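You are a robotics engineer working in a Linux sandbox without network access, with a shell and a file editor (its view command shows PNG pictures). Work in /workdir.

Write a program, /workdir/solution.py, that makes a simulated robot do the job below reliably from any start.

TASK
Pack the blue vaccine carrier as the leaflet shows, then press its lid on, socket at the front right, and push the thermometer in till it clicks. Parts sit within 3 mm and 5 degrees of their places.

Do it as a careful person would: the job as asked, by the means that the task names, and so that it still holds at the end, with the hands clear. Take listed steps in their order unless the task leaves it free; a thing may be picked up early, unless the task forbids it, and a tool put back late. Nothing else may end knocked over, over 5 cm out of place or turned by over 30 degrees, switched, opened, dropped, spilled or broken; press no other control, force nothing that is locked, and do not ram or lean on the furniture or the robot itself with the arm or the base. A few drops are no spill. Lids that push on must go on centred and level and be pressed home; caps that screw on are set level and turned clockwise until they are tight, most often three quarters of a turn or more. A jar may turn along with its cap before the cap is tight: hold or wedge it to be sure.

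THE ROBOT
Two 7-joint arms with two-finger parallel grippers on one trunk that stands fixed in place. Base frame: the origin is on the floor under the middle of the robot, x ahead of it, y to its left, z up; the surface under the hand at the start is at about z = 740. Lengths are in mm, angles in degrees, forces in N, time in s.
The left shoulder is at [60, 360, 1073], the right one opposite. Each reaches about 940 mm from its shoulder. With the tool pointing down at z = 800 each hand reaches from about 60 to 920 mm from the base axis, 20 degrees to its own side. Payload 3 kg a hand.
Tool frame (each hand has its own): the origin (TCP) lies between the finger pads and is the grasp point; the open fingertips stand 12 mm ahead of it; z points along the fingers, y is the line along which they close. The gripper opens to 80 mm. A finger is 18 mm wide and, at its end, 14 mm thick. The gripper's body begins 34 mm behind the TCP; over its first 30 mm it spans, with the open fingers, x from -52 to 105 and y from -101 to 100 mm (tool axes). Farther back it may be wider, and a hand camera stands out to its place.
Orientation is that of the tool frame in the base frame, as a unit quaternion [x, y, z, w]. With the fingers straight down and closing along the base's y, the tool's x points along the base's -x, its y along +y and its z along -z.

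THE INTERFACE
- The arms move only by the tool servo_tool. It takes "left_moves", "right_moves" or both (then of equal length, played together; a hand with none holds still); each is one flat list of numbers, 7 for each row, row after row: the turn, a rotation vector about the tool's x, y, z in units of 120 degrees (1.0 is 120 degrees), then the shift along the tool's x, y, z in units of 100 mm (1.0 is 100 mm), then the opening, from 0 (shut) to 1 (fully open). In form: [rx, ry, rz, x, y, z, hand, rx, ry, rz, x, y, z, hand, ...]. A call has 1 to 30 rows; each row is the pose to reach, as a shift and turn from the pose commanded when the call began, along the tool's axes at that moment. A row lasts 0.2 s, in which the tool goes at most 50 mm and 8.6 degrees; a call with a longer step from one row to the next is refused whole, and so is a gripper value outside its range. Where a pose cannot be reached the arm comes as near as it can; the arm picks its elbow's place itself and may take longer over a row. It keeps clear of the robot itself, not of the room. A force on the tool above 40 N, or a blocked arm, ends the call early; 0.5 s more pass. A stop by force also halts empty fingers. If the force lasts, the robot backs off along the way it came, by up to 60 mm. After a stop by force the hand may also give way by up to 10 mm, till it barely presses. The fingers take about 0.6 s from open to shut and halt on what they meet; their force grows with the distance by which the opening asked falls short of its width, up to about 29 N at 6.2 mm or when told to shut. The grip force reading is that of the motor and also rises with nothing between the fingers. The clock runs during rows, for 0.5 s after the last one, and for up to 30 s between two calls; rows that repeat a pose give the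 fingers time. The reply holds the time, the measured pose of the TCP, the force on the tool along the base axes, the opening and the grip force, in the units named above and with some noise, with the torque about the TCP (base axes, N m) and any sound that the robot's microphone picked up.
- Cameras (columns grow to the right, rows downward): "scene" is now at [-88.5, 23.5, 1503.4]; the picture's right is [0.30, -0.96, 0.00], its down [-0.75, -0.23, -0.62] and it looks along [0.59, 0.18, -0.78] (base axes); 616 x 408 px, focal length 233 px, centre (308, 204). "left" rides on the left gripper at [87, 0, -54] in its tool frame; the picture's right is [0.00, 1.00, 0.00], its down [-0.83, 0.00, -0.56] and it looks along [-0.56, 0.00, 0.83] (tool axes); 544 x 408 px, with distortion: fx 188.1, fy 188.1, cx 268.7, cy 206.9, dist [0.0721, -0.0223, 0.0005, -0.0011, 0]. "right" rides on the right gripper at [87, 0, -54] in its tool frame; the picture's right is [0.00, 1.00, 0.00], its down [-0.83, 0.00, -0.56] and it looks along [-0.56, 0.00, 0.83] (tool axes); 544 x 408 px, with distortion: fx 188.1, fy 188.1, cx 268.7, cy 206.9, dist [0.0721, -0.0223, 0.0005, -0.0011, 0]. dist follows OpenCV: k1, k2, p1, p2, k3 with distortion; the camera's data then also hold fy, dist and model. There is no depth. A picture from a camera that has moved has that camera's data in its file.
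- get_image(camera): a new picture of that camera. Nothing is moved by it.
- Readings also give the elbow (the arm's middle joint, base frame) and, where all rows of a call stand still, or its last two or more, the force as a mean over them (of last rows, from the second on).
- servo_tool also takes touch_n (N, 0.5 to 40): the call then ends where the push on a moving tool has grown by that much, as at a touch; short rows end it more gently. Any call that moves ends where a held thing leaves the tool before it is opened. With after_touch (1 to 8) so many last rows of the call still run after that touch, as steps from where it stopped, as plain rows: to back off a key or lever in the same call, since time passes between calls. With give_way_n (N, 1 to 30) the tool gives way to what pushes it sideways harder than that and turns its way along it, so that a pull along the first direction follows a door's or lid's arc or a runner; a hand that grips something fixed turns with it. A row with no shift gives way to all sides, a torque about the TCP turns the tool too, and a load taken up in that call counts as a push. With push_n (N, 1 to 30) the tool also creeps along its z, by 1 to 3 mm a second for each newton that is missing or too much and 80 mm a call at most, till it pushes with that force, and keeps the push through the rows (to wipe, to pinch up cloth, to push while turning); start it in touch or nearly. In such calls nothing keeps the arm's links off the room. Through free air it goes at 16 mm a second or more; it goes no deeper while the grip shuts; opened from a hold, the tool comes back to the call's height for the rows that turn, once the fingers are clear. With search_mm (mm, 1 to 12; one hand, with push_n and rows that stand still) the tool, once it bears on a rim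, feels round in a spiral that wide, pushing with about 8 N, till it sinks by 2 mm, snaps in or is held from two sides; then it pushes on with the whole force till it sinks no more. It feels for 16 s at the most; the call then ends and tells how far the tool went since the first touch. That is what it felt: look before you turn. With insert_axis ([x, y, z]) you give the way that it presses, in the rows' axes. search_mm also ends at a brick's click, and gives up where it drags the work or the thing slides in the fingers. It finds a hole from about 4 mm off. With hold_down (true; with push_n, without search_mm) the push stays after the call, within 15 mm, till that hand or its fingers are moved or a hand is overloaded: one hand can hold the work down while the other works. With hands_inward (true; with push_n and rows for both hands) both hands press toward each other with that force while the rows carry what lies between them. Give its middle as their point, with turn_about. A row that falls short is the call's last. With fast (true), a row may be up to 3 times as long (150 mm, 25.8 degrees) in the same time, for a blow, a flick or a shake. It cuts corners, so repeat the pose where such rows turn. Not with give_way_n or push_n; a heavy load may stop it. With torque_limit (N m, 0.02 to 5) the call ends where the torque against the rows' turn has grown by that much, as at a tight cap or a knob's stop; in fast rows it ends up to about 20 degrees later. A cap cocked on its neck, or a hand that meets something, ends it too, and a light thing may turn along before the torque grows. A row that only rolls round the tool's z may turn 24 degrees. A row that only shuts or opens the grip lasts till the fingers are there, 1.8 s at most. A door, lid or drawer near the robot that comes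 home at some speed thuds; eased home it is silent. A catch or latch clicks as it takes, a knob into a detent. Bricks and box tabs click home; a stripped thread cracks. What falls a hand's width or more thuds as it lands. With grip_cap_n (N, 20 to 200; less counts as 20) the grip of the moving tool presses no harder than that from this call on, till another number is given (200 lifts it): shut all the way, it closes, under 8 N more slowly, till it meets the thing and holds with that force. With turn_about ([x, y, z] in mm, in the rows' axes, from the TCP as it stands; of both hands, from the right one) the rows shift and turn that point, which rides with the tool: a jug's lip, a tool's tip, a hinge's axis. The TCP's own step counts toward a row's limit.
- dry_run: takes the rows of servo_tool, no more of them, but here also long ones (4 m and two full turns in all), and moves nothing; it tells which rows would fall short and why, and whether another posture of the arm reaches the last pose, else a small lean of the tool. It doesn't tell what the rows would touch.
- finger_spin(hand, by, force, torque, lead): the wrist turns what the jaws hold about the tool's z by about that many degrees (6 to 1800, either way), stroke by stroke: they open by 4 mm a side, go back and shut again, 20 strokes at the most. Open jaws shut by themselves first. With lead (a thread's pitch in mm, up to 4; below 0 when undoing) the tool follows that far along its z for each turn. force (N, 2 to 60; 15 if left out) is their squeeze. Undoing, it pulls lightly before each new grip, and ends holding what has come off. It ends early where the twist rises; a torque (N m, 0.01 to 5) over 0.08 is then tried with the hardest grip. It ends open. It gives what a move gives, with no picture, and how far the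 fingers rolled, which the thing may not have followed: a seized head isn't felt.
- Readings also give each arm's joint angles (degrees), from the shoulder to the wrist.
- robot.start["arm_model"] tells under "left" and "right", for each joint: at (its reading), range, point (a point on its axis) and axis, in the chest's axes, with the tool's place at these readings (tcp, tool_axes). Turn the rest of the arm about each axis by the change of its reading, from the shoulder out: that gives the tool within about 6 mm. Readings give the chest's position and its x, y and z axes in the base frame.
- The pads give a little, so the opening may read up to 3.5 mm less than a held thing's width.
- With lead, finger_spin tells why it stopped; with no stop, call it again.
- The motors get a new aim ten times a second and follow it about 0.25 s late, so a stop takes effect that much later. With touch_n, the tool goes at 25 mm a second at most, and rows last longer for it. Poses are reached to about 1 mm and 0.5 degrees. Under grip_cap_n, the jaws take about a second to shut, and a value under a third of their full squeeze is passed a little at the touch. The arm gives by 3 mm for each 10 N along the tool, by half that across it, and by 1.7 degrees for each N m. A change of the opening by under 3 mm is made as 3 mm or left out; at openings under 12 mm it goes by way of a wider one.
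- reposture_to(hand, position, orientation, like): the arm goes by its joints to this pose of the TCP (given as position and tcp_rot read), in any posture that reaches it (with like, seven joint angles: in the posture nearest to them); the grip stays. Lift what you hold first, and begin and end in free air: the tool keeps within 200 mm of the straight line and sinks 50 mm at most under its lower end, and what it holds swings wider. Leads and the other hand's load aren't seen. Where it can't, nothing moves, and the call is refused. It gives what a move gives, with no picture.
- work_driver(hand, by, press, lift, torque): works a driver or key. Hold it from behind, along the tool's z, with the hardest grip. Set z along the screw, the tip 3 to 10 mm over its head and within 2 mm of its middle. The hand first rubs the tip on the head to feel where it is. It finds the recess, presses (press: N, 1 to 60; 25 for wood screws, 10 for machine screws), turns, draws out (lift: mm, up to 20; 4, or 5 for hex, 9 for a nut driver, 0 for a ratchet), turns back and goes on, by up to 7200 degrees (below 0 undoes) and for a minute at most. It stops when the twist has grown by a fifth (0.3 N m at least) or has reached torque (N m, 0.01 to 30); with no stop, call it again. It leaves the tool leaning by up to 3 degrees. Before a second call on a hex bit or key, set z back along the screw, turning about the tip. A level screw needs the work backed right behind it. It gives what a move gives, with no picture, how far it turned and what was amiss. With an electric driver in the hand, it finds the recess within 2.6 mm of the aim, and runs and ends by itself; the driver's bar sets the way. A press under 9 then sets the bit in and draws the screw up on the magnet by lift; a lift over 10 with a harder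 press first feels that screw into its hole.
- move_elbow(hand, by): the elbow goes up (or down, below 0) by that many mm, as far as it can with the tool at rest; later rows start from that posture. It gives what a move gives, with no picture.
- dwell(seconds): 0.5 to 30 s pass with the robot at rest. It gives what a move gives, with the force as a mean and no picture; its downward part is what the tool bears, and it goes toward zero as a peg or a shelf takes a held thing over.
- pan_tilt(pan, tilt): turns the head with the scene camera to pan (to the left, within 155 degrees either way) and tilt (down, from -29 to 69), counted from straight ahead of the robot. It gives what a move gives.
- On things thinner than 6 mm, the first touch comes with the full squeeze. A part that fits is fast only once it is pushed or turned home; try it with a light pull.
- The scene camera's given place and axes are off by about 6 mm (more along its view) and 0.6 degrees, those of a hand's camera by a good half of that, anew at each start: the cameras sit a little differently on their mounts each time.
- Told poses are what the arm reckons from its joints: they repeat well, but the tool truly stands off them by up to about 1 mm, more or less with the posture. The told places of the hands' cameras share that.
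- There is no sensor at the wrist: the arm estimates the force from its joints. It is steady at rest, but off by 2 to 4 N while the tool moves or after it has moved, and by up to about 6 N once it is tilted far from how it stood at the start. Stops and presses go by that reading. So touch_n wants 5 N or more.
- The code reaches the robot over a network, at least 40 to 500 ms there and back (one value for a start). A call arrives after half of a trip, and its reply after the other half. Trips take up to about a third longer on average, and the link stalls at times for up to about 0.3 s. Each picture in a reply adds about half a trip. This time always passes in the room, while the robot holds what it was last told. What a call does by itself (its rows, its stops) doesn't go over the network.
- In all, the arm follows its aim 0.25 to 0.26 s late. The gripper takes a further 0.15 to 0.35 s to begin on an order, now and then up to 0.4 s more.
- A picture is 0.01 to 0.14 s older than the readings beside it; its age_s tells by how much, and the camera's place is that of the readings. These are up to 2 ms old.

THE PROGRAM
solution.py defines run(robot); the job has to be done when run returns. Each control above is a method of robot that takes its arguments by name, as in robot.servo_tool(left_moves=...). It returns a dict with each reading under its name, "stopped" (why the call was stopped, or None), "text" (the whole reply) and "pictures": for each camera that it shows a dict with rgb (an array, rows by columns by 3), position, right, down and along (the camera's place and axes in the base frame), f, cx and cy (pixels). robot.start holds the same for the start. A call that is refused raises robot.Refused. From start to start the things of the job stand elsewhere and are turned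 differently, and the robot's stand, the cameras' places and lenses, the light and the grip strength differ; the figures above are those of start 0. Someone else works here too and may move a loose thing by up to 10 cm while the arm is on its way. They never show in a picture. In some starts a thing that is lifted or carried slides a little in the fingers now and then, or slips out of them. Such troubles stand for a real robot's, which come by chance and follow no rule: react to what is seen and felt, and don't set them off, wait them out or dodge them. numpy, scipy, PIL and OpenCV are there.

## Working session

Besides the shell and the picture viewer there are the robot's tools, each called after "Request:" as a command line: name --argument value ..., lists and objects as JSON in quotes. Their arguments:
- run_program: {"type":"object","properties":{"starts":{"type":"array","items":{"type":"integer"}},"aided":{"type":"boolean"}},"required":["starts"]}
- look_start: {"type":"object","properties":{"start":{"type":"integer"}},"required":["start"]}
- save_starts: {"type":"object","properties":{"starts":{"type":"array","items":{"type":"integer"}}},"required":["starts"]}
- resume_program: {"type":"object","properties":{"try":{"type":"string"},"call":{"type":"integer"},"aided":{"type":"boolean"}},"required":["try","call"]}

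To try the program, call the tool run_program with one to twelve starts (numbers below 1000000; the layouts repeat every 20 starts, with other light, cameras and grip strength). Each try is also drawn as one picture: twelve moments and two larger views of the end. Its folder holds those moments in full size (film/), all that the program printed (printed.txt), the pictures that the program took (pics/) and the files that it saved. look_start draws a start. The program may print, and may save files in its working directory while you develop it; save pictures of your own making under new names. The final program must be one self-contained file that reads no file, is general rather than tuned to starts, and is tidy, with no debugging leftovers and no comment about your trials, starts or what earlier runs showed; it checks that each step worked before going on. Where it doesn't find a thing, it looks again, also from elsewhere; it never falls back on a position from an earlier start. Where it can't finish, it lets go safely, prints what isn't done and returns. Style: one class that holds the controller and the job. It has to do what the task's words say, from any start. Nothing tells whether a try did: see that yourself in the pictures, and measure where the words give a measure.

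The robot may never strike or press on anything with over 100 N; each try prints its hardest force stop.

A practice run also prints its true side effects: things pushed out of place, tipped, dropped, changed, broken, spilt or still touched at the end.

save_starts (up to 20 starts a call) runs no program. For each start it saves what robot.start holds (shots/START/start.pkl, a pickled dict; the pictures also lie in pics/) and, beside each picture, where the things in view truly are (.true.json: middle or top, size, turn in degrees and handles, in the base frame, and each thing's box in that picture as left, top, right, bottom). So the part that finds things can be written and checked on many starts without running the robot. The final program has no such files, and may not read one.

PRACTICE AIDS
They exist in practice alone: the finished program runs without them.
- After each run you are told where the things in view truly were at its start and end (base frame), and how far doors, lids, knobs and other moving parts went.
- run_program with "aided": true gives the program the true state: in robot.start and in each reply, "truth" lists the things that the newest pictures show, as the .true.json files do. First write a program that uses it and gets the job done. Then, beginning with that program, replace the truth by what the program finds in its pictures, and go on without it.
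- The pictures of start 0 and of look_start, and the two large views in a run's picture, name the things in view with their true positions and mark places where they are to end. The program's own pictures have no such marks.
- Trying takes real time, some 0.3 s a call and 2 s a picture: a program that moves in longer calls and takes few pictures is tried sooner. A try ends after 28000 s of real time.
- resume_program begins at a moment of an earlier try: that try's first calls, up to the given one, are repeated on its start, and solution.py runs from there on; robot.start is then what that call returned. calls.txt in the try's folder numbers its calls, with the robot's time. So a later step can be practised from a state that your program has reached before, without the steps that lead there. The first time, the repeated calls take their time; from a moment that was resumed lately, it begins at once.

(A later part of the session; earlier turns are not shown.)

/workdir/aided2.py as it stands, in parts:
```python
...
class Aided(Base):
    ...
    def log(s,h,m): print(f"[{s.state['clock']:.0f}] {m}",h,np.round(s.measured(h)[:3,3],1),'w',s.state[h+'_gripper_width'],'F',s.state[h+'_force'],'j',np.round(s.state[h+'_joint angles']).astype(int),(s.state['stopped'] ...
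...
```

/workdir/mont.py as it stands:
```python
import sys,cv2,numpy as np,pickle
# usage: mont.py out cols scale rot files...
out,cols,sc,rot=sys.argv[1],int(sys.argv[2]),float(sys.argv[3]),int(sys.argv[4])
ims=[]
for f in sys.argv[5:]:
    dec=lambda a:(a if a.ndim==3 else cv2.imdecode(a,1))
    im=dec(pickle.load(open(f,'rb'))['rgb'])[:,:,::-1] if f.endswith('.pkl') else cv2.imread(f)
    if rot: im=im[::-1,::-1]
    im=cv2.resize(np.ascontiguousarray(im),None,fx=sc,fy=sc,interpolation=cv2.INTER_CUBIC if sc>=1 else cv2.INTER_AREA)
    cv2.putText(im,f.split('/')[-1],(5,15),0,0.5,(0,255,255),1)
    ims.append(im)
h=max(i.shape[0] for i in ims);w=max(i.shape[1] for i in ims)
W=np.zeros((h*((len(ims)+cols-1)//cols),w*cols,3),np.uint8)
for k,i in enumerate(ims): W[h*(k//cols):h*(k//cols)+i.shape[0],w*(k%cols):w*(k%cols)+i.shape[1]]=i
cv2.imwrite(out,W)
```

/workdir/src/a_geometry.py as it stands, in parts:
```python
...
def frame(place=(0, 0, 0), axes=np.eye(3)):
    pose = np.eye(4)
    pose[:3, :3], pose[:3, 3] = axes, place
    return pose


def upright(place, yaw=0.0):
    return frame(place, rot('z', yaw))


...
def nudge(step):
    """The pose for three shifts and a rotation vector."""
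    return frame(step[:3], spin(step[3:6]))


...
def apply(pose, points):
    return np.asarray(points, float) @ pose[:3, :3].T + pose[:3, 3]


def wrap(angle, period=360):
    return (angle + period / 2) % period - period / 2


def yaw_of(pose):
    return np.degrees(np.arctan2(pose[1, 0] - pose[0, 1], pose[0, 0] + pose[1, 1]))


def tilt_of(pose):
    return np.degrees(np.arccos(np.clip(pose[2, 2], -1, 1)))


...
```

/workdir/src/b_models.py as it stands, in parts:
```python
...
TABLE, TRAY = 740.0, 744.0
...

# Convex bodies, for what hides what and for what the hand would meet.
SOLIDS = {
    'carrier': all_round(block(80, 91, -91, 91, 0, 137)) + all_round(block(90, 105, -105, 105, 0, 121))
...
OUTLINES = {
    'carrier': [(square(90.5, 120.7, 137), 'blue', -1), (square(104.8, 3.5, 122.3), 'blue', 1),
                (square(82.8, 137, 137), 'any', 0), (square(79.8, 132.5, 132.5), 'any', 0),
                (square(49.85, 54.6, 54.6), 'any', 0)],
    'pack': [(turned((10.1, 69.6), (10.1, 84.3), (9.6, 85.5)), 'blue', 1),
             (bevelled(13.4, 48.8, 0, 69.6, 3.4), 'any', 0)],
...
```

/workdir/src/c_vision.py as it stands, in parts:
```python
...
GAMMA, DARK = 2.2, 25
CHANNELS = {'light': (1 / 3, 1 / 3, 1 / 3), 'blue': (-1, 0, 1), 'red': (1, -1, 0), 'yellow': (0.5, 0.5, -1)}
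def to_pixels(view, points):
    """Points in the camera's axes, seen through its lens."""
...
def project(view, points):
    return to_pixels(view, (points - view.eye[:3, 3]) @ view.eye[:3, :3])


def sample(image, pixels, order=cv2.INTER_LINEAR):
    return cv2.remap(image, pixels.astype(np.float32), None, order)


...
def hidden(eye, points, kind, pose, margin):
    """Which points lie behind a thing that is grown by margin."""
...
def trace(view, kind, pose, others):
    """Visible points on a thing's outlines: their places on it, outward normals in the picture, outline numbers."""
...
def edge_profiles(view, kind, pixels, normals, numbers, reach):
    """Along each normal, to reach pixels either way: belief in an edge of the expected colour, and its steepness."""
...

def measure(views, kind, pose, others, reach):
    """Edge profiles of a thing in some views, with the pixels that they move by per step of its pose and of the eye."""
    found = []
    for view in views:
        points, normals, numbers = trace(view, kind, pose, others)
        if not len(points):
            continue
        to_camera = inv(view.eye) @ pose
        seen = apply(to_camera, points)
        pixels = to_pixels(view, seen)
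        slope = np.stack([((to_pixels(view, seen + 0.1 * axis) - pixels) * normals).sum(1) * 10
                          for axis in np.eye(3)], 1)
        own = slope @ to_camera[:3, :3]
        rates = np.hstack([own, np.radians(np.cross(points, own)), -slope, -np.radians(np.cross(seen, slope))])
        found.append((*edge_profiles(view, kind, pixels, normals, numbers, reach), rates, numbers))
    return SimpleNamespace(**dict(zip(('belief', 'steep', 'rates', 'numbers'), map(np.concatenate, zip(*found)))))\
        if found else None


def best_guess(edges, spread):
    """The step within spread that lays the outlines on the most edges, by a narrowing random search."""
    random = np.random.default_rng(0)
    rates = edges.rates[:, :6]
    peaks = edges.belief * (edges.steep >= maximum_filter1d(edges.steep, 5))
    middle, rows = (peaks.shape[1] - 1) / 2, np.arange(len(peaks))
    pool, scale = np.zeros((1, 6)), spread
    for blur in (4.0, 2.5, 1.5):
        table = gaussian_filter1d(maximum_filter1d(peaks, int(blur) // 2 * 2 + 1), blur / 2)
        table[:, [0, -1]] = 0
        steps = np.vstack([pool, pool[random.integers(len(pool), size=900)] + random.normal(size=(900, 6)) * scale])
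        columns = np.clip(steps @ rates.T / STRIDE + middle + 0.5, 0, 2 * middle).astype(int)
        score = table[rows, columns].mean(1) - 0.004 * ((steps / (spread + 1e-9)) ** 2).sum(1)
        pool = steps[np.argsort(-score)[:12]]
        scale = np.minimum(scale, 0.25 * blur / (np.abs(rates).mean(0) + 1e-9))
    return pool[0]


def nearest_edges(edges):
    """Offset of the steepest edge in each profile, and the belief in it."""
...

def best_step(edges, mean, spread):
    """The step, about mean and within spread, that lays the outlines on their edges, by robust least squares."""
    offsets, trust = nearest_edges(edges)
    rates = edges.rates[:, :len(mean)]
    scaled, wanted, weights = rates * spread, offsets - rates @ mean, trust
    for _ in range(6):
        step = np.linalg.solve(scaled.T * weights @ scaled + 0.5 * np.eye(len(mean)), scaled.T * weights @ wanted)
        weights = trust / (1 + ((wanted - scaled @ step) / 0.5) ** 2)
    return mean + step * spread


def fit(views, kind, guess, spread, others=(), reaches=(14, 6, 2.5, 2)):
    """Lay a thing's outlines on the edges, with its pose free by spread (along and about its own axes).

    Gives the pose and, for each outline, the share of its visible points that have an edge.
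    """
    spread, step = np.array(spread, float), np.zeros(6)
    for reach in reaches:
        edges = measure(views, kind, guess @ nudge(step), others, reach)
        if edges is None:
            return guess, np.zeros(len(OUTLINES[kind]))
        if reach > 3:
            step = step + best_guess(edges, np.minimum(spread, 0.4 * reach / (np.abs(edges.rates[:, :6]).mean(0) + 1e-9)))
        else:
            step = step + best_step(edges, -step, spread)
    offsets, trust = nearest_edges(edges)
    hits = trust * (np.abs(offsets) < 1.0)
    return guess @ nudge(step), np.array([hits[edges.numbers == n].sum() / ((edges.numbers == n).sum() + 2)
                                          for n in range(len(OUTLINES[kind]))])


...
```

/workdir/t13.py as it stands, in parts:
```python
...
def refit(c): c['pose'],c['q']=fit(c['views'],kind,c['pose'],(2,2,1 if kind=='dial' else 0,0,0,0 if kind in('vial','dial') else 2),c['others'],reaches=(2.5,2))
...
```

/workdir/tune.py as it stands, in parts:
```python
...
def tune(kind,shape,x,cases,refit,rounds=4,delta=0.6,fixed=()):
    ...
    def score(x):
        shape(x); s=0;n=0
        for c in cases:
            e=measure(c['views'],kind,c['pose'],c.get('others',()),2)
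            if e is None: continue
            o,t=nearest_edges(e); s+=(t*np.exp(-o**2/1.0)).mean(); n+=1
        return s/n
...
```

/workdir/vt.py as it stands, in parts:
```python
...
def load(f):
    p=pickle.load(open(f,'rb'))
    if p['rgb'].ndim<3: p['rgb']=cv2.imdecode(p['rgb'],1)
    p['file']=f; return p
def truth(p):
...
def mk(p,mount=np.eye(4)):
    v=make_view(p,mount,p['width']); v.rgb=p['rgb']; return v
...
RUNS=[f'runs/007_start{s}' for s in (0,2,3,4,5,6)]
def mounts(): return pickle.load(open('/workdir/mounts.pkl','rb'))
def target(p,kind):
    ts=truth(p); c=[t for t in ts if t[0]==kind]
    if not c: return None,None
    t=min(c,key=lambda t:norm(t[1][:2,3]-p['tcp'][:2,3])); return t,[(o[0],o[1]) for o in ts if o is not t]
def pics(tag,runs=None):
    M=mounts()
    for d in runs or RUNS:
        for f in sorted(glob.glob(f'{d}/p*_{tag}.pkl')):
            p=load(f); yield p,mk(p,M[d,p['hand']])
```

```bash
cd /workdir; python3 - <<'E'
s=open('src/c_vision.py').read()
a=s.index("def measure"); b=s.index("def best_guess")
s=s[:a]+'''def measure(views, kind, pose, pivot, others, reach):
    """A thing's edge profiles in some views, and how far they move per step about the pivot and per step of the eye."""
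    found = []
    for view in views:
        points, normals, numbers = trace(view, kind, pose, others)
        if not len(points):
            continue
        seen = apply(inv(view.eye) @ pose, points)
        pixels = to_pixels(view, seen)
        slope = np.stack([((to_pixels(view, seen + 0.1 * axis) - pixels) * normals).sum(1) * 10
                          for axis in np.eye(3)], 1)
        own, arms = slope @ (inv(view.eye) @ pivot)[:3, :3], apply(inv(pivot) @ pose, points)
        rates = np.hstack([own, np.radians(np.cross(arms, own)), -slope, -np.radians(np.cross(seen, slope))])
        found.append((*edge_profiles(view, kind, pixels, normals, numbers, reach), rates, numbers))
    if not found:
        return None
    belief, steep, rates, numbers = map(np.concatenate, zip(*found))
    return SimpleNamespace(belief=belief, steep=steep, rates=rates, numbers=numbers)


'''+s[b:]
a=s.index("def fit(")
s=s[:a]+'''def fit(views, kind, guess, spread, others=(), pivot=None, reaches=(14, 6, 2.5, 2)):
    """Lay a thing's outlines on the edges, its pose free by spread along and about the pivot's axes.

    Gives the pose and how well it fits: the share of the visible points that have an edge.
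    """
    pivot = upright(apply(guess, anchor(kind))) if pivot is None else pivot
    own, spread, step = inv(pivot) @ guess, np.array(spread, float), np.zeros(6)
    for reach in reaches:
        edges = measure(views, kind, pivot @ nudge(step) @ own, pivot @ nudge(step), others, reach)
        if edges is None:
            return guess, 0.0
        if reach > 3:
            near = 0.4 * reach / (np.abs(edges.rates[:, :6]).mean(0) + 1e-9)
            step = step + best_guess(edges, np.minimum(spread, near))
        else:
            step = step + best_step(edges, -step, spread)
    offsets, trust = nearest_edges(edges)
    hits, main = trust * (np.abs(offsets) < 1.0), edges.numbers == 0
    fit.parts = [hits[part].sum() / (part.sum() + 6) for part in (main, ~main)]
    return pivot @ nudge(step) @ own, float(np.sqrt(np.prod(fit.parts)))


def calibrate(views, carrier):
    """How a camera truly sits on its mount, and the carrier's pose, from several views of the carrier."""
    spread, step = np.array([30, 30, 0, 0, 0, 10, 2.5, 2.5, 2.5, 0.35, 0.35, 0.35]), np.zeros(12)
    for reach in (10, 7, 5, 3, 2, 2, 2):
        pose = carrier @ nudge(step)
        edges = measure(views, 'carrier', pose, pose, (), reach)
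        if reach > 2:
            edges.belief[edges.numbers > 1] = 0
        step = step + best_step(edges, -step, spread)
        for view in views:
            view.eye = view.told @ nudge(step[6:])
    return nudge(step[6:]), carrier @ nudge(step)


def anchor(kind):
    """The middle of the top of a thing's first outline."""
    return np.array([0, 0, OUTLINES[kind][0][0][:, 2].max()])


def likely_spots(view, kind, area, count):
    """Places (and yaws) where the picture, laid flat at a thing's height, has the colour pattern of its top."""
    cell, channel = 2.5, OUTLINES[kind][0][1]
    xs, ys = np.meshgrid(np.arange(*area[:2], cell), np.arange(*area[2:], cell))
    places = np.dstack([xs, ys, np.full(xs.shape, TRAY + anchor(kind)[2])])
    pixels = project(view, places)
    shown = (sample(view.free, pixels, cv2.INTER_NEAREST) > 0) & ((places - view.eye[:3, 3]) @ view.eye[:3, 2] > 20)
    flat = np.log(sample(view.colours, pixels) + 1e-6) @ np.float32(CHANNELS[channel]) / GAMMA
    flat = np.tanh(4 * (cv2.GaussianBlur(flat, (0, 0), 1.2) - cv2.GaussianBlur(flat, (0, 0), 4))) * shown
    half = int(max(norm(corners[:, :2], axis=1).max() for corners, name, _ in OUTLINES[kind] if name == channel) / cell) + 10
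    yaws = np.arange(0, PERIOD[kind], 5) if half > 25 else [0]
    scores = []
    for yaw in yaws:
        pattern = np.zeros((2 * half + 1,) * 2, np.float32)
        for corners, name, sign in OUTLINES[kind]:
            if name == channel:
                shape = np.round((corners @ rot('z', yaw).T)[:, :2] / cell + half).astype(np.int32)
                pattern += cv2.fillConvexPoly(np.zeros_like(pattern), cv2.convexHull(shape), sign)
        pattern = cv2.GaussianBlur(pattern, (0, 0), 1.5) - cv2.GaussianBlur(pattern, (0, 0), 4)
        scores.append(cv2.filter2D(flat, -1, pattern / np.abs(pattern).sum(), borderType=cv2.BORDER_CONSTANT))
    best = np.max(scores, 0)
    peaks = np.argwhere((best == maximum_filter(best, 9)) & (best > 0.05))
    peaks = sorted(map(tuple, peaks), key=lambda peak: -best[peak])[:count]
    return [(places[peak], yaws[int(np.argmax([score[peak] for score in scores]))] if half > 25 else None)
            for peak in peaks]


def search(views, kind, area, others, rests):
    """Every thing of a kind that the views show in an area, resting in one of the given ways; the best first."""
    found, tried = [], []
    for view in views:
        for spot, seen_yaw in likely_spots(view, kind, area, 4 + 2 * COUNT[kind]):
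            eye = view.eye[:3, 3]
            if any(norm(spot - other) < 8 for other in tried) or any(
                    hidden(eye, spot[None], *thing, 3.0)[0] for thing in others):
                continue
            tried.append(spot)
            tries = []
            for tilt, foot in rests:
                rest = frame((0, 0, foot), rot('y', tilt))
                top = apply(rest, anchor(kind))
                place = eye + (spot - eye) * (top[2] - eye[2]) / (spot[2] - eye[2])
                yaws = np.arange(0, 360 if tilt else PERIOD[kind], 20) if tilt or seen_yaw is None else [seen_yaw]
                for yaw in yaws:
                    guess = upright(place, yaw) @ frame(-top) @ rest
                    tries.append(fit(views, kind, guess, (4, 4, 0, 0, 0, 6), others, reaches=(7, 2.5)))
            pose = max(tries, key=lambda one: one[1])[0]
            found.append(fit(views, kind, pose, (3, 3, 0, 0, 0, 3), others, reaches=(6, 2.5, 2)))
    distinct = []
    for pose, quality in sorted(found, key=lambda one: -one[1]):
        if all(norm(apply(pose, anchor(kind)) - apply(other, anchor(kind))) > 18 for other, _ in distinct):
            distinct.append((pose, quality))
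    return distinct


'''
open('src/c_vision.py','w').write(s)
s=open('src/b_models.py').read()
s=s.replace("\n# Convex bodies,","""COUNT = {'carrier': 1, 'lid': 1, 'pack': 4, 'rack': 1, 'vial': 4, 'foam': 1, 'dial': 1}
PERIOD = {'carrier': 90, 'lid': 360, 'pack': 180, 'rack': 90, 'vial': 1, 'foam': 90, 'dial': 1}

# Ways to rest: (tilt, height of the foot).
RESTS = {'carrier': [(0, TABLE)], 'lid': [(0, TRAY)], 'pack': [(0, TRAY)], 'rack': [(0, TRAY)], 'vial': [(0, TRAY)],
         'foam': [(0, TRAY)], 'dial': [(0, TRAY + 1), (41, TRAY + 3)]}

# Convex bodies,""")
open('src/b_models.py','w').write(s)
E
cat > t15.py <<'E'
from vt import *
M=mounts()
for d in RUNS:
    ps=[load(f) for f in sorted(glob.glob(d+'/p0[01]*.pkl'))[:12]]
    tr=truth(ps[0])+truth(ps[1]); C=[t[1] for t in tr if t[0]=='carrier'][0]
    def rep(kind,res,t0):
        s=''
        for T,q in res[:COUNT[kind]+2]:
            t=min([t for t in tr if t[0]==kind],key=lambda t:norm(t[1][:2,3]-T[:2,3])); c=apply(T,[0,0,14.5 if kind=='dial' else 0]); e=norm(t[1][:2,3]-c[:2])
            s+=f' [{q:.2f} e{e:.1f}'+(f' a{wrap(yaw_of(T)-yaw_of(t[1]),PERIOD[kind]):.0f}' if e<20 and PERIOD[kind]>1 else '')+(f' t{tilt_of(T):.0f}/{t[2]["tilt"]}' if kind=='dial' else '')+']'
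        print(' ',kind,s,'%.1fs'%(time.time()-t0))
    print(d); t0=time.time(); rep('carrier',search([mk(ps[0]),mk(ps[1])],'carrier',(300,850,-150,450),[],RESTS['carrier']),t0)
    others=[('carrier',C)]
    for kind in('lid','pack','rack','vial','foam','dial'):
        h='left' if kind in('lid','pack') else 'right'; t0=time.time()
        vs=[mk(p,M[d,h]) for p in ([ps[0],ps[9]] if h=='left' else [ps[1],ps[4]])]
        y=C[1,3]; area=(200,C[0,3]+270)+((y+60,y+600) if h=='left' else (y-620,y-60))
        res=search(vs,kind,area,others,RESTS[kind]); rep(kind,res,t0); others+=[(kind,T) for T,q in res[:COUNT[kind]]]
E
python3 t15.py
```

```text
runs/007_start0
  carrier  [0.49 e5.3 a0] [0.31 e30.4] [0.27 e27.0] 0.7s
  lid  [0.80 e1.0 a1] [0.36 e43.3] [0.31 e51.5] 0.8s
  pack  [0.73 e0.7 a1] [0.69 e0.4 a1] [0.69 e0.5 a0] [0.67 e0.3 a0] [0.30 e137.0] [0.27 e213.7] 1.0s
  rack  [0.55 e1.0 a1] [0.25 e29.6] [0.23 e35.3] 0.6s
  vial  [0.72 e0.8] [0.59 e0.2] [0.50 e1.2] [0.31 e187.7] [0.31 e1.3] [0.27 e139.9] 0.4s
  foam  [0.54 e1.1 a0] [0.33 e123.5] [0.19 e119.3] 0.5s
  dial  [0.68 e11.3 t41/1] [0.32 e226.8 t41/1] [0.32 e236.3 t41/1] 2.2s
runs/007_start2
  carrier  [0.32 e6.8 a-1] [0.16 e201.5] [0.16 e224.1] 0.6s
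  lid  [0.59 e0.8 a1] [0.28 e53.6] [0.28 e119.0] 0.8s
  pack  [0.70 e1.0 a1] [0.69 e0.2 a0] [0.69 e1.3 a1] [0.68 e0.4 a1] [0.36 e119.7] [0.28 e78.2] 1.2s
  rack  [0.52 e0.6 a0] [0.29 e39.6] [0.28 e30.1] 0.5s
  vial  [0.78 e1.0] [0.66 e0.7] [0.55 e1.1] [0.53 e1.1] [0.27 e103.5] [0.22 e81.2] 0.3s
  foam  [0.63 e1.3 a-0] [0.23 e159.1] [0.20 e398.2] 0.4s
  dial  [0.53 e13.9 t41/0] [0.32 e310.4 t41/0] [0.32 e273.3 t0/0] 1.5s
runs/007_start3
  carrier  [0.28 e8.7 a0] [0.19 e47.8] [0.17 e36.7] 0.5s
  lid  [0.55 e1.4 a1] [0.22 e117.8] [0.21 e65.4] 0.8s
  pack  [0.75 e0.9 a-1] [0.68 e0.9 a-1] [0.68 e0.9 a1] [0.67 e1.1 a0] [0.33 e50.8] [0.25 e194.4] 1.2s
  rack  [0.56 e1.9 a-0] [0.31 e31.4] [0.28 e41.7] 0.5s
  vial  [0.67 e1.2] [0.64 e1.0] [0.57 e1.5] [0.45 e0.4] [0.30 e67.5] [0.28 e82.5] 0.3s
  foam  [0.59 e0.6 a0] [0.31 e148.6] [0.28 e356.7] 0.4s
  dial  [0.45 e17.6 t41/0] [0.36 e222.7 t41/0] [0.36 e97.8 t41/0] 1.5s
runs/007_start4
  carrier  [0.59 e4.0 a0] [0.24 e26.2] [0.24 e29.2] 0.6s
  lid  [0.66 e3.1 a0] [0.35 e38.1] [0.33 e41.5] 0.7s
  pack  [0.72 e2.4 a1] [0.68 e2.8 a0] [0.66 e2.9 a1] [0.60 e4.0 a1] [0.42 e121.7] [0.40 e154.7] 1.5s
  rack  [0.57 e2.9 a0] [0.27 e38.9] [0.20 e49.1] 0.4s
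  vial  [0.62 e1.3] [0.60 e2.8] [0.59 e1.9] [0.56 e1.2] [0.27 e110.5] [0.20 e45.4] 0.3s
  foam  [0.42 e1.7 a-3] [0.22 e178.8] [0.16 e81.5] 0.6s
  dial  [0.78 e9.3 t41/0] [0.26 e270.5 t41/0] [0.25 e286.7 t41/0] 1.9s
runs/007_start5
  carrier  [0.27 e2.2 a-1] [0.15 e55.4] [0.14 e50.6] 0.6s
  lid  [0.75 e1.8 a-0] [0.31 e42.6] [0.29 e117.0] 0.8s
  pack  [0.78 e1.2 a0] [0.75 e1.5 a1] [0.73 e1.1 a-1] [0.69 e0.7 a0] [0.33 e86.6] [0.31 e197.8] 1.1s
  rack  [0.54 e2.4 a2] [0.30 e24.0] [0.30 e29.4] 0.5s
  vial  [0.55 e0.7] [0.51 e0.3] [0.50 e0.7] [0.32 e0.9] [0.31 e58.8] [0.28 e110.5] 0.3s
  foam  [0.60 e0.4 a0] [0.22 e388.9] [0.16 e147.8] 0.4s
  dial  [0.54 e20.3 t41/0] [0.36 e222.6 t41/0] [0.32 e200.4 t41/0] 1.5s
runs/007_start6
  carrier  [0.45 e1.6 a0] [0.29 e25.6] [0.21 e51.9] 0.6s
  lid  [0.82 e0.9 a0] [0.38 e44.8] [0.37 e43.3] 0.8s
  pack  [0.76 e1.4 a1] [0.66 e0.8 a1] [0.64 e0.6 a0] [0.43 e144.2] [0.38 e173.5] [0.31 e208.5] 1.4s
  rack  [0.48 e0.7 a0] [0.30 e30.6] [0.29 e27.6] 0.6s
  vial  [0.67 e0.2] [0.65 e0.4] [0.61 e0.7] [0.52 e0.4] [0.29 e48.4] [0.26 e95.9] 0.3s
  foam  [0.62 e0.3 a-0] [0.37 e120.7] [0.18 e120.4] 0.4s
  dial  [0.60 e0.8 t41/41] [0.32 e232.6 t41/41] [0.29 e201.9 t41/41] 2.1s
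```

```bash
cd /workdir; cat > t16.py <<'E'
from vt import *
import vt
for kind in('pack','rack','vial','foam','lid','dial'):
  for tag in (kind+'_pre',kind+'_over','survey'):
    S=[]
    for p,v in pics(tag):
        t,o=target(p,kind)
        if t is None or t[2]['tilt']>3 or norm(t[1][:2,3]-p['tcp'][:2,3])>250: continue
        T,q=fit([v],kind,t[1],(2,2,1,0,0,2),o,reaches=(5,2.5,2)); e=measure([v],kind,T,T,o,1)
        if e is None: continue
        b=e.belief.max(1); st=FAINT*np.sqrt(b/(1-b+1e-9))
        S.append([np.median(st[e.numbers==0]) if (e.numbers==0).any() else 0,np.median(st[e.numbers>0]),q,*fit.parts])
    S=np.array(S); print(kind,tag,len(S),'min',S.min(0),'med',np.median(S,0))
E
python3 t16.py
```

```text
pack pack_pre 24 min [0.14 0.25 0.63 0.53 0.67] med [0.16 0.39 0.73 0.69 0.77]
pack pack_over 24 min [0.06 0.14 0.33 0.15 0.53] med [0.1  0.31 0.5  0.38 0.69]
pack survey 6 min [0.22 0.29 0.63 0.62 0.62] med [0.25 0.51 0.73 0.72 0.74]
rack rack_pre 7 min [0.28 0.24 0.54 0.68 0.41] med [0.34 0.31 0.64 0.76 0.56]
rack rack_over 6 min [0.28 0.24 0.6  0.68 0.5 ] med [0.32 0.32 0.63 0.72 0.55]
rack survey 6 min [0.34 0.21 0.48 0.46 0.35] med [0.37 0.31 0.57 0.79 0.41]
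vial vial_pre 23 min [0.3  0.12 0.47 0.61 0.34] med [0.36 0.19 0.62 0.81 0.47]
vial vial_over 23 min [0.04 0.2  0.42 0.25 0.54] med [0.15 0.43 0.58 0.45 0.72]
vial survey 6 min [0.27 0.14 0.33 0.7  0.16] med [0.34 0.2  0.52 0.78 0.36]
foam foam_pre 8 min [0.35 0.22 0.65 0.79 0.5 ] med [0.4  0.22 0.72 0.84 0.62]
foam foam_over 5 min [0.13 0.02 0.28 0.48 0.14] med [0.16 0.05 0.36 0.51 0.24]
foam survey 6 min [0.28 0.15 0.41 0.27 0.35] med [0.46 0.24 0.55 0.51 0.62]
lid lid_pre 6 min [0.28 0.22 0.8  0.86 0.72] med [0.3  0.23 0.81 0.89 0.75]
lid lid_over 6 min [0.18 0.21 0.43 0.28 0.61] med [0.29 0.22 0.57 0.49 0.66]
lid survey 5 min [0.27 0.23 0.6  0.45 0.8 ] med [0.32 0.24 0.73 0.65 0.83]
dial dial_pre 5 min [0.3  0.27 0.68 0.65 0.63] med [0.36 0.3  0.73 0.77 0.69]
dial dial_over 5 min [0.   0.19 0.   0.   0.52] med [0.03 0.22 0.28 0.15 0.56]
dial survey 5 min [0.38 0.34 0.4  0.52 0.31] med [0.44 0.47 0.51 0.68 0.41]
```

```bash
cd /workdir; cat > t17.py <<'E'
from vt import *
rng=np.random.default_rng(1)
H={'pack':43,'rack':41,'vial':27,'foam':16,'lid':32,'dial':14.5}
for kind in sys.argv[1:]:
    E=[];R=[]
    for tag in('_lift','_over'):
      for p,v in pics(kind+tag):
        t,o=target(p,kind); M=p['tcp']
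        if t is None or norm(t[1][:3,3]+[0,0,H[kind]*2]-M[:3,3])>25 or p['width']<10: continue
        T=t[1].copy(); T[2,3]=t[2]['centre'][2]-H[kind]; out=[]
        for i in range(4):
            g=M@nudge(rng.normal(size=6)*[1.5,.5,1.5,.5,1.5,3.5])@inv(M)@T
            F,q=fit([v],kind,g,(2,1,2.5,1.5,3,5),[],pivot=M,reaches=(20,10,5,2.5,2))
            c=rot('z',-yaw_of(M@frame(axes=DOWN)))@(apply(F,[0,0,H[kind]])-t[2]['centre']); e=np.r_[c,wrap(yaw_of(F)-yaw_of(T)) if PERIOD[kind]>1 else 0,tilt_of(F)-t[2]['tilt'],q]; E.append(e); out.append(e)
        out=np.array(out); R.append(out.std(0))
        if np.abs(out[:,:4]).max()>2.2: print('   ',p['file'][9:],out[np.argmax(np.abs(out[:,:4]).max(1))],out.std(0)[:4])
    E=np.array(E); print(kind,len(E),'mean',E.mean(0),'sd',E.std(0),'rep',np.mean(R,0)[:5])
E
(python3 t17.py pack lid foam > o1.txt & python3 t17.py vial rack dial > o2.txt; wait); cat o1.txt o2.txt
```

```text
    start5/p015_pack_lift.pkl [-1.73  1.13  2.86  0.91  1.89  0.43] [1.1  1.01 1.24 0.4 ]
    start5/p021_pack_lift.pkl [-0.89 -2.57  1.14 -0.52  1.18  0.47] [0.89 0.78 0.76 0.4 ]
    start6/p034_pack_over.pkl [-1.53  1.25  2.52  0.59  1.06  0.48] [0.62 0.84 0.89 0.3 ]
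pack 192 mean [ 0.34 -0.21  0.4   0.11  0.85  0.45] sd [0.72 0.63 0.63 0.41 0.31 0.07] rep [0.43 0.26 0.36 0.2  0.2 ]
    start0/p078_lid_lift.pkl [ 3.62  0.02 -0.29 -0.87  0.82  0.37] [1.21 0.13 0.3  0.33]
    start4/p075_lid_lift.pkl [ 3.01  1.43 -2.41 -0.23  1.33  0.41] [0.89 0.33 1.16 0.26]
    start2/p076_lid_over.pkl [ 2.26  0.15  0.06 -0.25  0.05  0.52] [0.95 0.22 0.94 0.12]
    start3/p070_lid_over.pkl [ 2.46  1.   -2.23 -0.89  1.82  0.44] [0.76 0.4  1.31 0.38]
    start4/p076_lid_over.pkl [ 0.82  1.16 -2.39  0.07  1.63  0.52] [0.66 0.37 1.65 0.22]
lid 48 mean [ 0.78  0.15 -0.05 -0.09  0.55  0.57] sd [0.86 0.58 1.04 0.41 0.46 0.09] rep [0.41 0.21 0.79 0.16 0.31]
    start0/p072_foam_lift.pkl [ 0.07 -0.    4.35  0.26  1.65  0.17] [0.08 0.34 1.88 0.1 ]
    start2/p069_foam_lift.pkl [-0.3   1.04  0.99  4.97  2.91  0.33] [1.71 0.34 1.03 3.38]
    start3/p063_foam_lift.pkl [-0.81 -0.49  4.24  0.08  2.43  0.19] [0.32 0.75 1.9  0.11]
    start4/p069_foam_lift.pkl [ 0.73  2.24 -0.54 -1.87  3.57  0.44] [0.45 1.11 0.32 0.04]
    start5/p069_foam_lift.pkl [1.13 2.21 0.19 0.48 3.04 0.3 ] [0.09 1.56 0.1  0.19]
    start5/p074_foam_lift.pkl [-0.33 -0.24  5.48  0.5   3.57  0.03] [1.02 0.47 2.66 0.22]
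    start5/p079_foam_lift.pkl [ 2.38  1.32 -1.57 -8.26  3.78  0.23] [0.52 0.12 0.41 3.82]
    start6/p069_foam_lift.pkl [ 1.4   0.09 -1.18 -8.37  0.9   0.21] [0.58 0.22 0.53 3.91]
    start0/p073_foam_over.pkl [ -1.13   0.05  -0.13 -11.36   1.59   0.3 ] [0.66 0.7  0.37 5.82]
    start3/p064_foam_over.pkl [-4.57 -0.16  2.76  0.01  1.6   0.29] [2.6  0.75 1.84 0.11]
    start4/p070_foam_over.pkl [ 5.08  0.21 -3.15  2.95  3.61  0.33] [2.7  0.42 1.51 1.82]
    start6/p070_foam_over.pkl [-0.44 -0.44 -0.08 -5.13  1.26  0.34] [1.06 0.77 1.16 3.1 ]
foam 52 mean [ 0.32  0.14  0.12 -0.31  2.17  0.35] sd [1.68 0.92 1.49 2.8  1.32 0.09] rep [0.91 0.6  1.06 1.75 0.98]
    start2/p051_vial_lift.pkl [-1.6  -0.11  2.56  0.   -1.05  0.48] [1.59 0.31 0.93 0.  ]
    start3/p045_vial_lift.pkl [-2.26  0.04  2.06  0.    0.95  0.53] [0.05 0.04 0.04 0.  ]
    start3/p051_vial_lift.pkl [ 3.42 -0.11 -0.59  0.    3.5   0.46] [1.42 0.13 0.52 0.  ]
    start4/p063_vial_lift.pkl [ 2.49  0.41 -0.34  0.    1.67  0.48] [0.55 0.16 0.42 0.  ]
    start5/p057_vial_lift.pkl [ 4.33 -0.31 -1.8   0.    1.86  0.39] [2.02 0.31 1.2  0.  ]
    start6/p045_vial_lift.pkl [-1.42 -0.18  2.7   0.    0.09  0.53] [0.11 0.03 0.12 0.  ]
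    start0/p049_vial_over.pkl [-2.48 -0.84  1.41  0.    0.14  0.69] [1.36 0.28 0.74 0.  ]
    start2/p052_vial_over.pkl [-1.86 -0.17  2.36  0.   -1.19  0.62] [0.23 0.02 0.3  0.  ]
    start2/p064_vial_over.pkl [-0.83 -0.2   2.26  0.    1.39  0.48] [0.47 0.03 0.57 0.  ]
    start3/p046_vial_over.pkl [-2.57 -0.33  1.54  0.    1.08  0.62] [0.09 0.04 0.1  0.  ]
    start5/p058_vial_over.pkl [-1.28 -0.05  2.29  0.    0.3   0.58] [1.47 0.33 0.84 0.  ]
    start6/p046_vial_over.pkl [-2.52  0.15  1.95  0.    0.27  0.54] [0.2  0.02 0.22 0.  ]
vial 184 mean [-0.58 -0.13  1.04  0.    0.39  0.55] sd [1.39 0.39 0.75 0.   0.86 0.07] rep [0.42 0.07 0.3  0.   0.21]
rack 48 mean [-0.09 -0.23  0.71  0.18  0.95  0.63] sd [0.33 0.48 0.69 0.33 0.48 0.03] rep [0.04 0.03 0.09 0.03 0.12]
    start3/p076_dial_lift.pkl [-4.87  0.16  1.71  0.    3.21  0.43] [0.75 0.19 0.25 0.  ]
    start3/p077_dial_over.pkl [-2.55 -0.67  1.85  0.    2.96  0.52] [0.14 0.09 0.05 0.  ]
    start5/p092_dial_over.pkl [-1.55 -0.65  3.32  0.    2.55  0.37] [1.03 0.04 1.68 0.  ]
dial 40 mean [-0.13 -0.24  0.13  0.    1.1   0.33] sd [1.68 0.37 1.04 0.   1.36 0.1 ] rep [0.4  0.11 0.43 0.   0.38]
```

```bash
cd /workdir; ls runs/006_start1 | grep -E "foam|calib|survey"; grep -A12 "PLAN foam" runs/006_start1/printed.txt | cut -c1-150; python3 mont.py pics/m.png 3 1.1 1 runs/006_start1/p*_foam_{at,over,down}.pkl runs/007_start0/p*_foam_{at,lift,over}.pkl
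```

```text
p001_survey.pkl
p056_foam_pre.pkl
p057_foam_at.pkl
p058_foam_lift.pkl
p059_foam_over.pkl
p060_foam_down.pkl
p061_foam_done.pkl
PLAN foam right cost 0.0 drop 0.0 yaw 0 -2 pitch 0 [520.0, -90.0, 760.0]
[228] pre right [520.1 -90.7 842.3] w 79.8 F [-0.1, -0.4, 1.4] j [-103  -28  135  129   35   35    6]  []
[231] at right [520.  -89.9 772.7] w 49.8 F [-0.1, -0.4, 0.3] j [-110  -37  145  126   45   30    0]  []
[233] shut right [520.  -90.  772.4] w 12.4 F [0.0, -0.4, -0.3] j [-110  -37  145  126   45   30    0]  []
[235] lifted right [520.1 -90.4 920.1] w 12.0 F [0.6, 0.6, -1.3] j [-93 -18 123 129  23  42  14]  []
   inhand lift [0.1 0.4 0.1] tilt 0 yaw 0.0
[238] over right [510.  145.7 919.6] w 11.9 F [0.4, -1.6, 0.3] j [-96 -40 137  95  32  58  32]  []
   inhand over [0.9 0.3 0.6] tilt 0 yaw -0.3
[240] down right [509.  146.4 876.6] w 11.9 F [-0.3, -0.5, 1.7] j [-97 -44 139  95  35  54  30]  []
   inhand down [-0.1 -0.4  0.6] tilt 0 yaw 0.2
[242] open right [509.  146.4 876.4] w 33.8 F [-0.5, 0.1, 0.3] j [-97 -44 139  95  35  54  30]  []
RESULT foam [ -0.   1. 108.] tilt 0 yaw 0 carrier [509. 146.] -2
PLAN lid left cost 0.8 drop 0.0 yaw -95 -92 pitch 0 [497.0, 468.0, 776.0]
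```

View /workdir/pics/m.png

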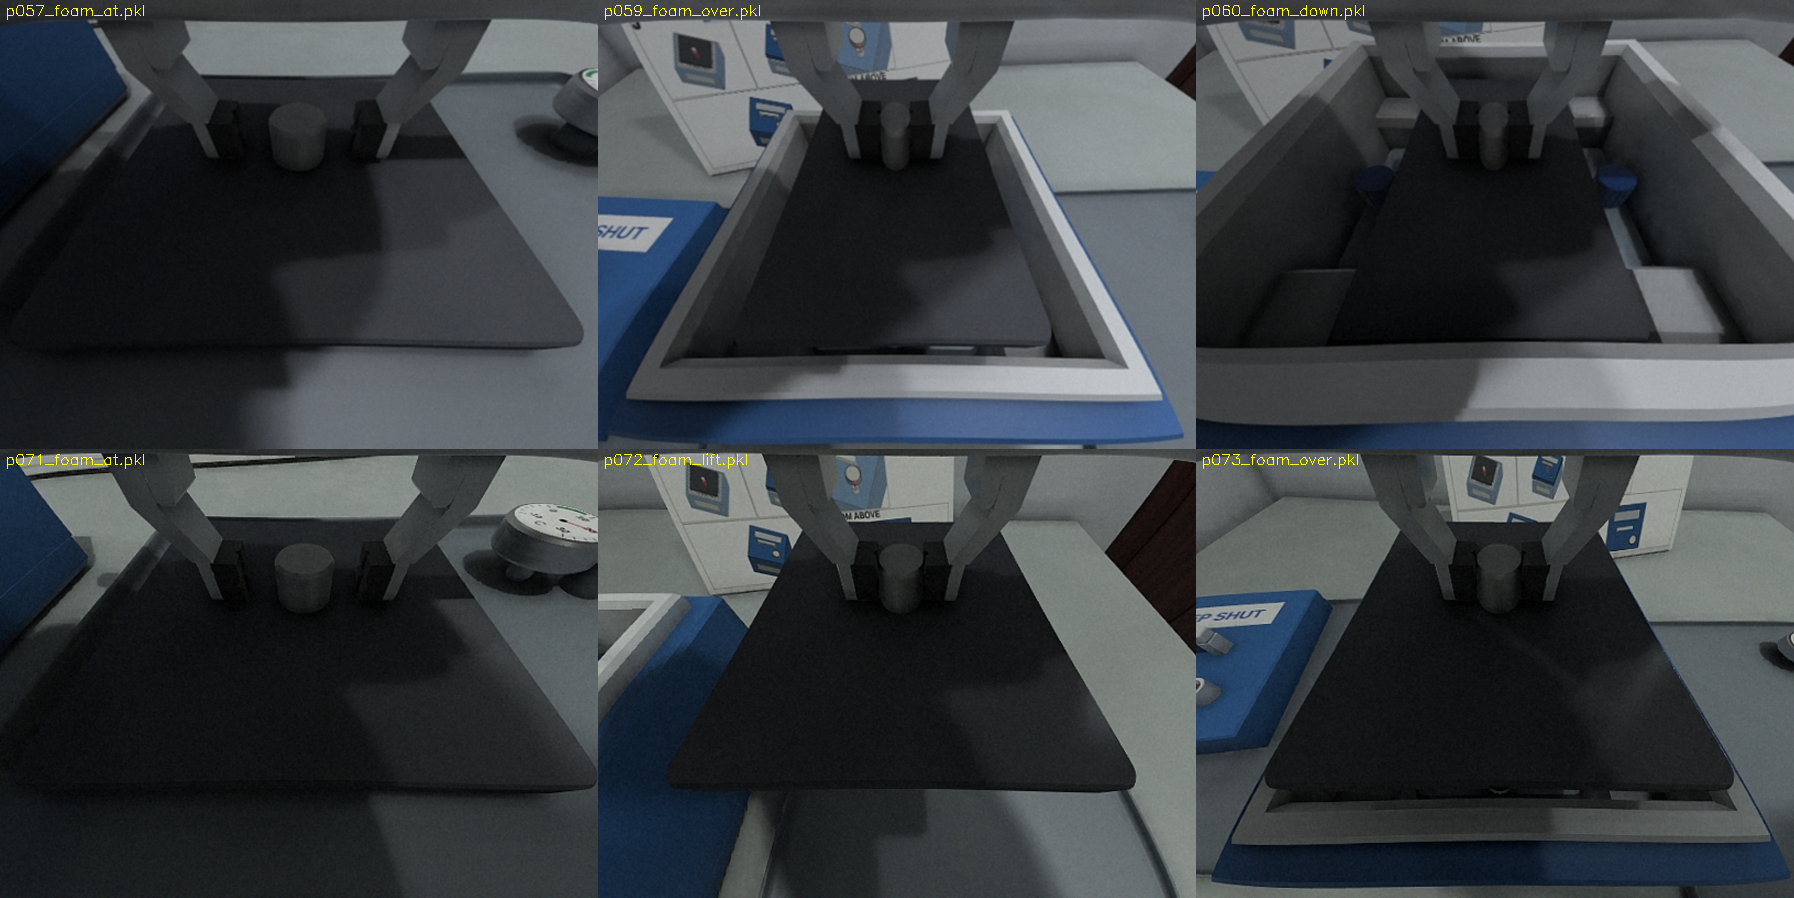

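```bash
cd /workdir
cat > t18.py <<'E'
from vt import *
import json
def layout(s):
    ts={}
    for f in glob.glob(f'shots/{s}/pics/*.true.json'):
        j=json.load(open(f))
        for t in (j if isinstance(j,list) else j.get('things',[])):
            if 'centre' in t: ts[t['name'],tuple(t['centre'])]=t
    return list(ts.values())
if __name__=='__main__':
  print(set(t['name'] for s in range(20) for t in layout(s)))
  for s in range(20):
    L=layout(s); C=[t[1] for t in truth({'truth':L}) if t[0]=='carrier'][0]; st=pickle.load(open(f'shots/{s}/start.pkl','rb'))
    lf=[t for t in L if 'leaf' in t['name']]
    o=''
    for t in lf:
        T=upright(t['centre'],t['yaw']); hx,hy=np.array(t['size'][:2])/2; o=f"{t['size']} front {apply(inv(C)@T,[[-hx,-hy,0],[hx,-hy,0]])[:,:2].round().tolist()}"
    print(s,C[:2,3],o,np.round(st['left_position']),np.round(st['right_position']))
E
python3 t18.py
```

```text
{'dial thermometer', 'vial tray', 'ice pack tray', 'foam pad', 'insulated carrier', 'vaccine carrier leaflet', 'vial rack', 'ice pack', 'vaccine vial', 'carrier lid'}
0 [468. 102.] [420.0, 193.0, 265.0] front [[269.0, 67.0], [356.0, -344.0]] [ 575.  161. 1042.] [ 582. -312. 1114.]
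1 [509. 146.] [420.0, 193.0, 265.0] front [[151.0, 280.0], [301.0, -113.0]] [ 510.  254. 1048.] [ 519. -244. 1102.]
2 [588. 131.] [420.0, 193.0, 265.0] front [[260.0, 252.0], [319.0, -164.0]] [ 585.  251. 1037.] [ 522. -168. 1075.]
3 [691. 187.] [420.0, 193.0, 265.0] front [[269.0, 273.0], [210.0, -143.0]] [ 650.  236. 1046.] [ 570. -167. 1067.]
4 [492. 212.] [420.0, 193.0, 265.0] front [[148.0, 281.0], [332.0, -96.0]] [ 541.  261. 1124.] [ 631. -123. 1034.]
5 [619.  57.]  [ 501.  161. 1042.] [ 532. -318. 1138.]
6 [499.  83.] [420.0, 193.0, 265.0] front [[290.0, 343.0], [254.0, -75.0]] [ 665.  122. 1039.] [ 548. -367. 1034.]
7 [632. 190.]  [ 558.  330. 1038.] [ 554. -226. 1138.]
8 [461.  48.]  [ 406.   58. 1090.] [ 507. -372. 1123.]
9 [607. 219.]  [ 542.  254. 1089.] [ 522. -222. 1061.]
10 [601. 161.]  [ 466.  230. 1098.] [ 606. -297. 1123.]
11 [484. 140.] [420.0, 193.0, 265.0] front [[240.0, 266.0], [167.0, -148.0]] [ 484.  299. 1045.] [ 520. -198. 1071.]
12 [591.  60.] [420.0, 193.0, 265.0] front [[285.0, 281.0], [155.0, -119.0]] [ 665.  141. 1131.] [ 556. -380. 1120.]
13 [466. 134.] [420.0, 193.0, 265.0] front [[333.0, 138.0], [311.0, -282.0]] [ 644.  181. 1069.] [ 497. -284. 1072.]
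14 [518. 128.] [420.0, 193.0, 265.0] front [[127.0, 241.0], [350.0, -116.0]] [ 603.  174. 1030.] [ 569. -375. 1108.]
15 [486. 217.] [420.0, 193.0, 265.0] front [[215.0, 179.0], [287.0, -235.0]] [ 541.  263. 1124.] [ 657. -184. 1059.]
16 [599. 215.]  [ 530.  244. 1134.] [ 675. -171. 1088.]
17 [509. 249.]  [ 463.  315. 1042.] [ 507. -111. 1096.]
18 [448. 271.]  [ 546.  401. 1064.] [ 552.  -65. 1126.]
19 [463. 168.] [420.0, 193.0, 265.0] front [[176.0, 105.0], [354.0, -275.0]] [ 522.  252. 1090.] [ 577. -190. 1056.]
```

```bash
cd /workdir; python3 - <<'E'
s=open('src/c_vision.py').read()
a=s.index("def best_step"); b=s.index("def fit(")
s=s[:a]+'''def best_step(edges, mean, spread):
    """The step, about mean and within spread, that lays the outlines on their edges, by robust least squares.

    Blur makes outlines look a little larger or smaller than they are, so each may also swell as a whole.
    """
    offsets, trust = nearest_edges(edges)
    rates = edges.rates[:, :len(mean)]
    scaled = np.hstack([rates * spread, SWELL * np.eye(edges.numbers.max() + 1)[edges.numbers]])
    wanted, weights = offsets - rates @ mean, trust
    for _ in range(6):
        step = np.linalg.solve(scaled.T * weights @ scaled + STIFF * np.eye(scaled.shape[1]), scaled.T * weights @ wanted)
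        weights = trust / (1 + ((wanted - scaled @ step) / 0.5) ** 2)
    return mean + step[:len(mean)] * spread


SWELL, STIFF = 0.5, 1.0


'''+s[b:]
s=s.replace("""def anchor(kind):""",'''def refit(view, kind, guess, spread, others=(), pivot=None):
    """As fit, for a thing that is most likely where it was: a far-off pose is taken only if it fits clearly better."""
    near = fit([view], kind, guess, spread, others, pivot, (3, 2.5, 2, 2))
    far = fit([view], kind, guess, spread, others, pivot, (20, 10, 5, 2.5, 2, 2))
    return far if far[1] > near[1] + 0.03 else near


def anchor(kind):''')
open('src/c_vision.py','w').write(s)
E
cat > t17.py <<'E'
from vt import *
import vt
rng=np.random.default_rng(1)
H={'pack':43,'rack':41,'vial':27,'foam':16,'lid':32,'dial':14.5}
SP={'pack':(1.5,.5,2,1,1.5,4),'rack':(1.5,.5,2,1,2,4),'vial':(1.5,.7,1.5,2,2,0),'foam':(1.5,.2,1.5,.3,1,4),'lid':(1.5,.4,1.5,.5,1,.7),'dial':(1.2,.3,1.2,1,2,0)}
for kind in sys.argv[1:]:
  data=[(p,v) for tag in('_lift','_over') for p,v in pics(kind+tag)][::2 if kind in('pack','vial') else 1]
  for sw,st in((0,.5),(.5,1),(1,3)):
    vt.SWELL=sw; vt.STIFF=st; E=[];R=[]; rng=np.random.default_rng(1)
    for p,v in data:
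        t,o=target(p,kind); M=p['tcp']
        if t is None or norm(t[1][:3,3]+[0,0,H[kind]*2]-M[:3,3])>25 or p['width']<10 or (kind=='foam' and 'start5' in p['file']) or t[2]['tilt']>1: continue
        T=t[1].copy(); T[2,3]=t[2]['centre'][2]-H[kind]; out=[]
        Sq=M@np.diag([1,(p['width']+1.1)/24 if kind=='foam' else 1,1,1])@inv(M)
        for i in range(4):
            g=M@nudge(rng.normal(size=6)*np.array(SP[kind])*(.8 if i>1 else .25))@inv(M)@T
            F,q=refit(v,kind,Sq@g,SP[kind],[],pivot=M); F=F@inv(Sq@g)@g
            c=rot('z',-yaw_of(M@frame(axes=DOWN)))@(F[:3,3]-T[:3,3]); e=np.r_[c,wrap(yaw_of(F)-yaw_of(T)) if PERIOD[kind]>1 else 0,tilt_of(F)-t[2]['tilt'],q]; E.append(e)
    E=np.array(E); print(kind,sw,st,len(E),'mean',E.mean(0),'sd',E.std(0)[:4],'max',np.abs(E).max(0)[:4],'qmin %.2f'%E[:,5].min())
E
(python3 t17.py pack lid foam > o1.txt & python3 t17.py vial rack dial > o2.txt; wait); cat o1.txt o2.txt; python3 - <<'E'
from vt import *
X=[]
for s in range(20):
    st=pickle.load(open(f'shots/{s}/start.pkl','rb'))
    for h in('left','right'):
        p=st['pictures'][h]; M=frame(st[h+'_position'],Rotation.from_quat(st[h+'_tcp_rot']).as_matrix()); X.append(inv(M)@frame(p['position'],np.array([p['right'],p['down'],p['along']]).T))
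np.set_printoptions(precision=4); print(np.mean(X,0),np.std(X,0)[:3,3])
E
```

```text
pack 0 0.5 96 mean [ 0.01 -0.37  0.38  0.02  0.8   0.46] sd [0.37 0.84 0.6  0.39] max [0.85 2.02 1.55 1.  ] qmin 0.26
pack 0.5 1 96 mean [ 0.16 -0.36  0.3   0.02  0.6   0.47] sd [0.38 0.73 0.5  0.4 ] max [1.12 2.07 1.44 1.06] qmin 0.30
pack 1 3 96 mean [ 0.13 -0.28  0.37  0.05  0.5   0.46] sd [0.48 0.7  0.48 0.4 ] max [1.77 2.56 1.64 1.14] qmin 0.29
lid 0 0.5 48 mean [ 0.75 -0.09  0.6   0.04  0.28  0.67] sd [0.62 0.38 0.38 0.35] max [1.86 0.8  1.13 0.69] qmin 0.47
lid 0.5 1 48 mean [ 0.58 -0.05  0.5   0.07  0.2   0.68] sd [0.59 0.38 0.38 0.35] max [1.65 0.75 1.06 0.7 ] qmin 0.47
lid 1 3 48 mean [ 0.57 -0.05  0.49  0.07  0.2   0.67] sd [0.58 0.34 0.38 0.33] max [1.64 0.7  1.08 0.72] qmin 0.46
foam 0 0.5 40 mean [ 0.47  0.1  -0.43  0.53  0.44  0.44] sd [1.5  0.25 0.78 1.34] max [3.8  0.64 2.53 3.58] qmin 0.19
foam 0.5 1 40 mean [ 0.35  0.06 -0.34  0.48  0.39  0.44] sd [1.58 0.2  0.81 1.4 ] max [3.88 0.56 2.31 3.58] qmin 0.18
foam 1 3 40 mean [ 0.12  0.   -0.31  0.39  0.38  0.42] sd [1.44 0.16 0.78 1.25] max [3.43 0.52 2.98 3.53] qmin 0.08
vial 0 0.5 80 mean [-0.69 -0.07  1.06  0.    0.38  0.55] sd [1.32 0.59 0.54 0.  ] max [2.87 1.47 2.05 0.  ] qmin 0.40
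vial 0.5 1 80 mean [-0.41 -0.14  0.69  0.    0.25  0.54] sd [1.14 0.55 0.51 0.  ] max [2.07 1.36 1.75 0.  ] qmin 0.37
vial 1 3 80 mean [-0.33 -0.22  0.48  0.    0.2   0.5 ] sd [1.   0.55 0.52 0.  ] max [2.34 1.49 1.54 0.  ] qmin 0.25
rack 0 0.5 48 mean [-0.69 -0.06  0.73  0.16  0.9   0.63] sd [0.54 0.61 0.71 0.33] max [1.58 1.5  2.08 0.72] qmin 0.55
rack 0.5 1 48 mean [-0.64 -0.05  0.67  0.19  0.8   0.63] sd [0.44 0.61 0.64 0.34] max [1.5  1.52 2.13 0.99] qmin 0.54
rack 1 3 48 mean [-0.62 -0.06  0.68  0.19  0.73  0.63] sd [0.42 0.59 0.64 0.35] max [1.61 1.52 2.27 1.02] qmin 0.55
dial 0 0.5 36 mean [ 0.01 -0.24  0.28  0.    1.14  0.33] sd [1.34 0.4  0.77 0.  ] max [3.23 1.07 2.58 0.  ] qmin 0.18
dial 0.5 1 36 mean [ 0.03 -0.19  0.28  0.    0.96  0.33] sd [0.78 0.36 0.52 0.  ] max [1.99 1.07 2.1  0.  ] qmin 0.17
dial 1 3 36 mean [-0.06 -0.12  0.29  0.    0.86  0.31] sd [0.7  0.31 0.45 0.  ] max [1.51 1.08 1.03 0.  ] qmin 0.17
[[  0.      -0.8268  -0.5624  86.7208]
 [  1.       0.0001  -0.0001  -0.6921]
 [  0.0001  -0.5624   0.8268 -53.1499]
 [  0.       0.       0.       1.    ]] [0.4485 0.4741 0.4429]
```

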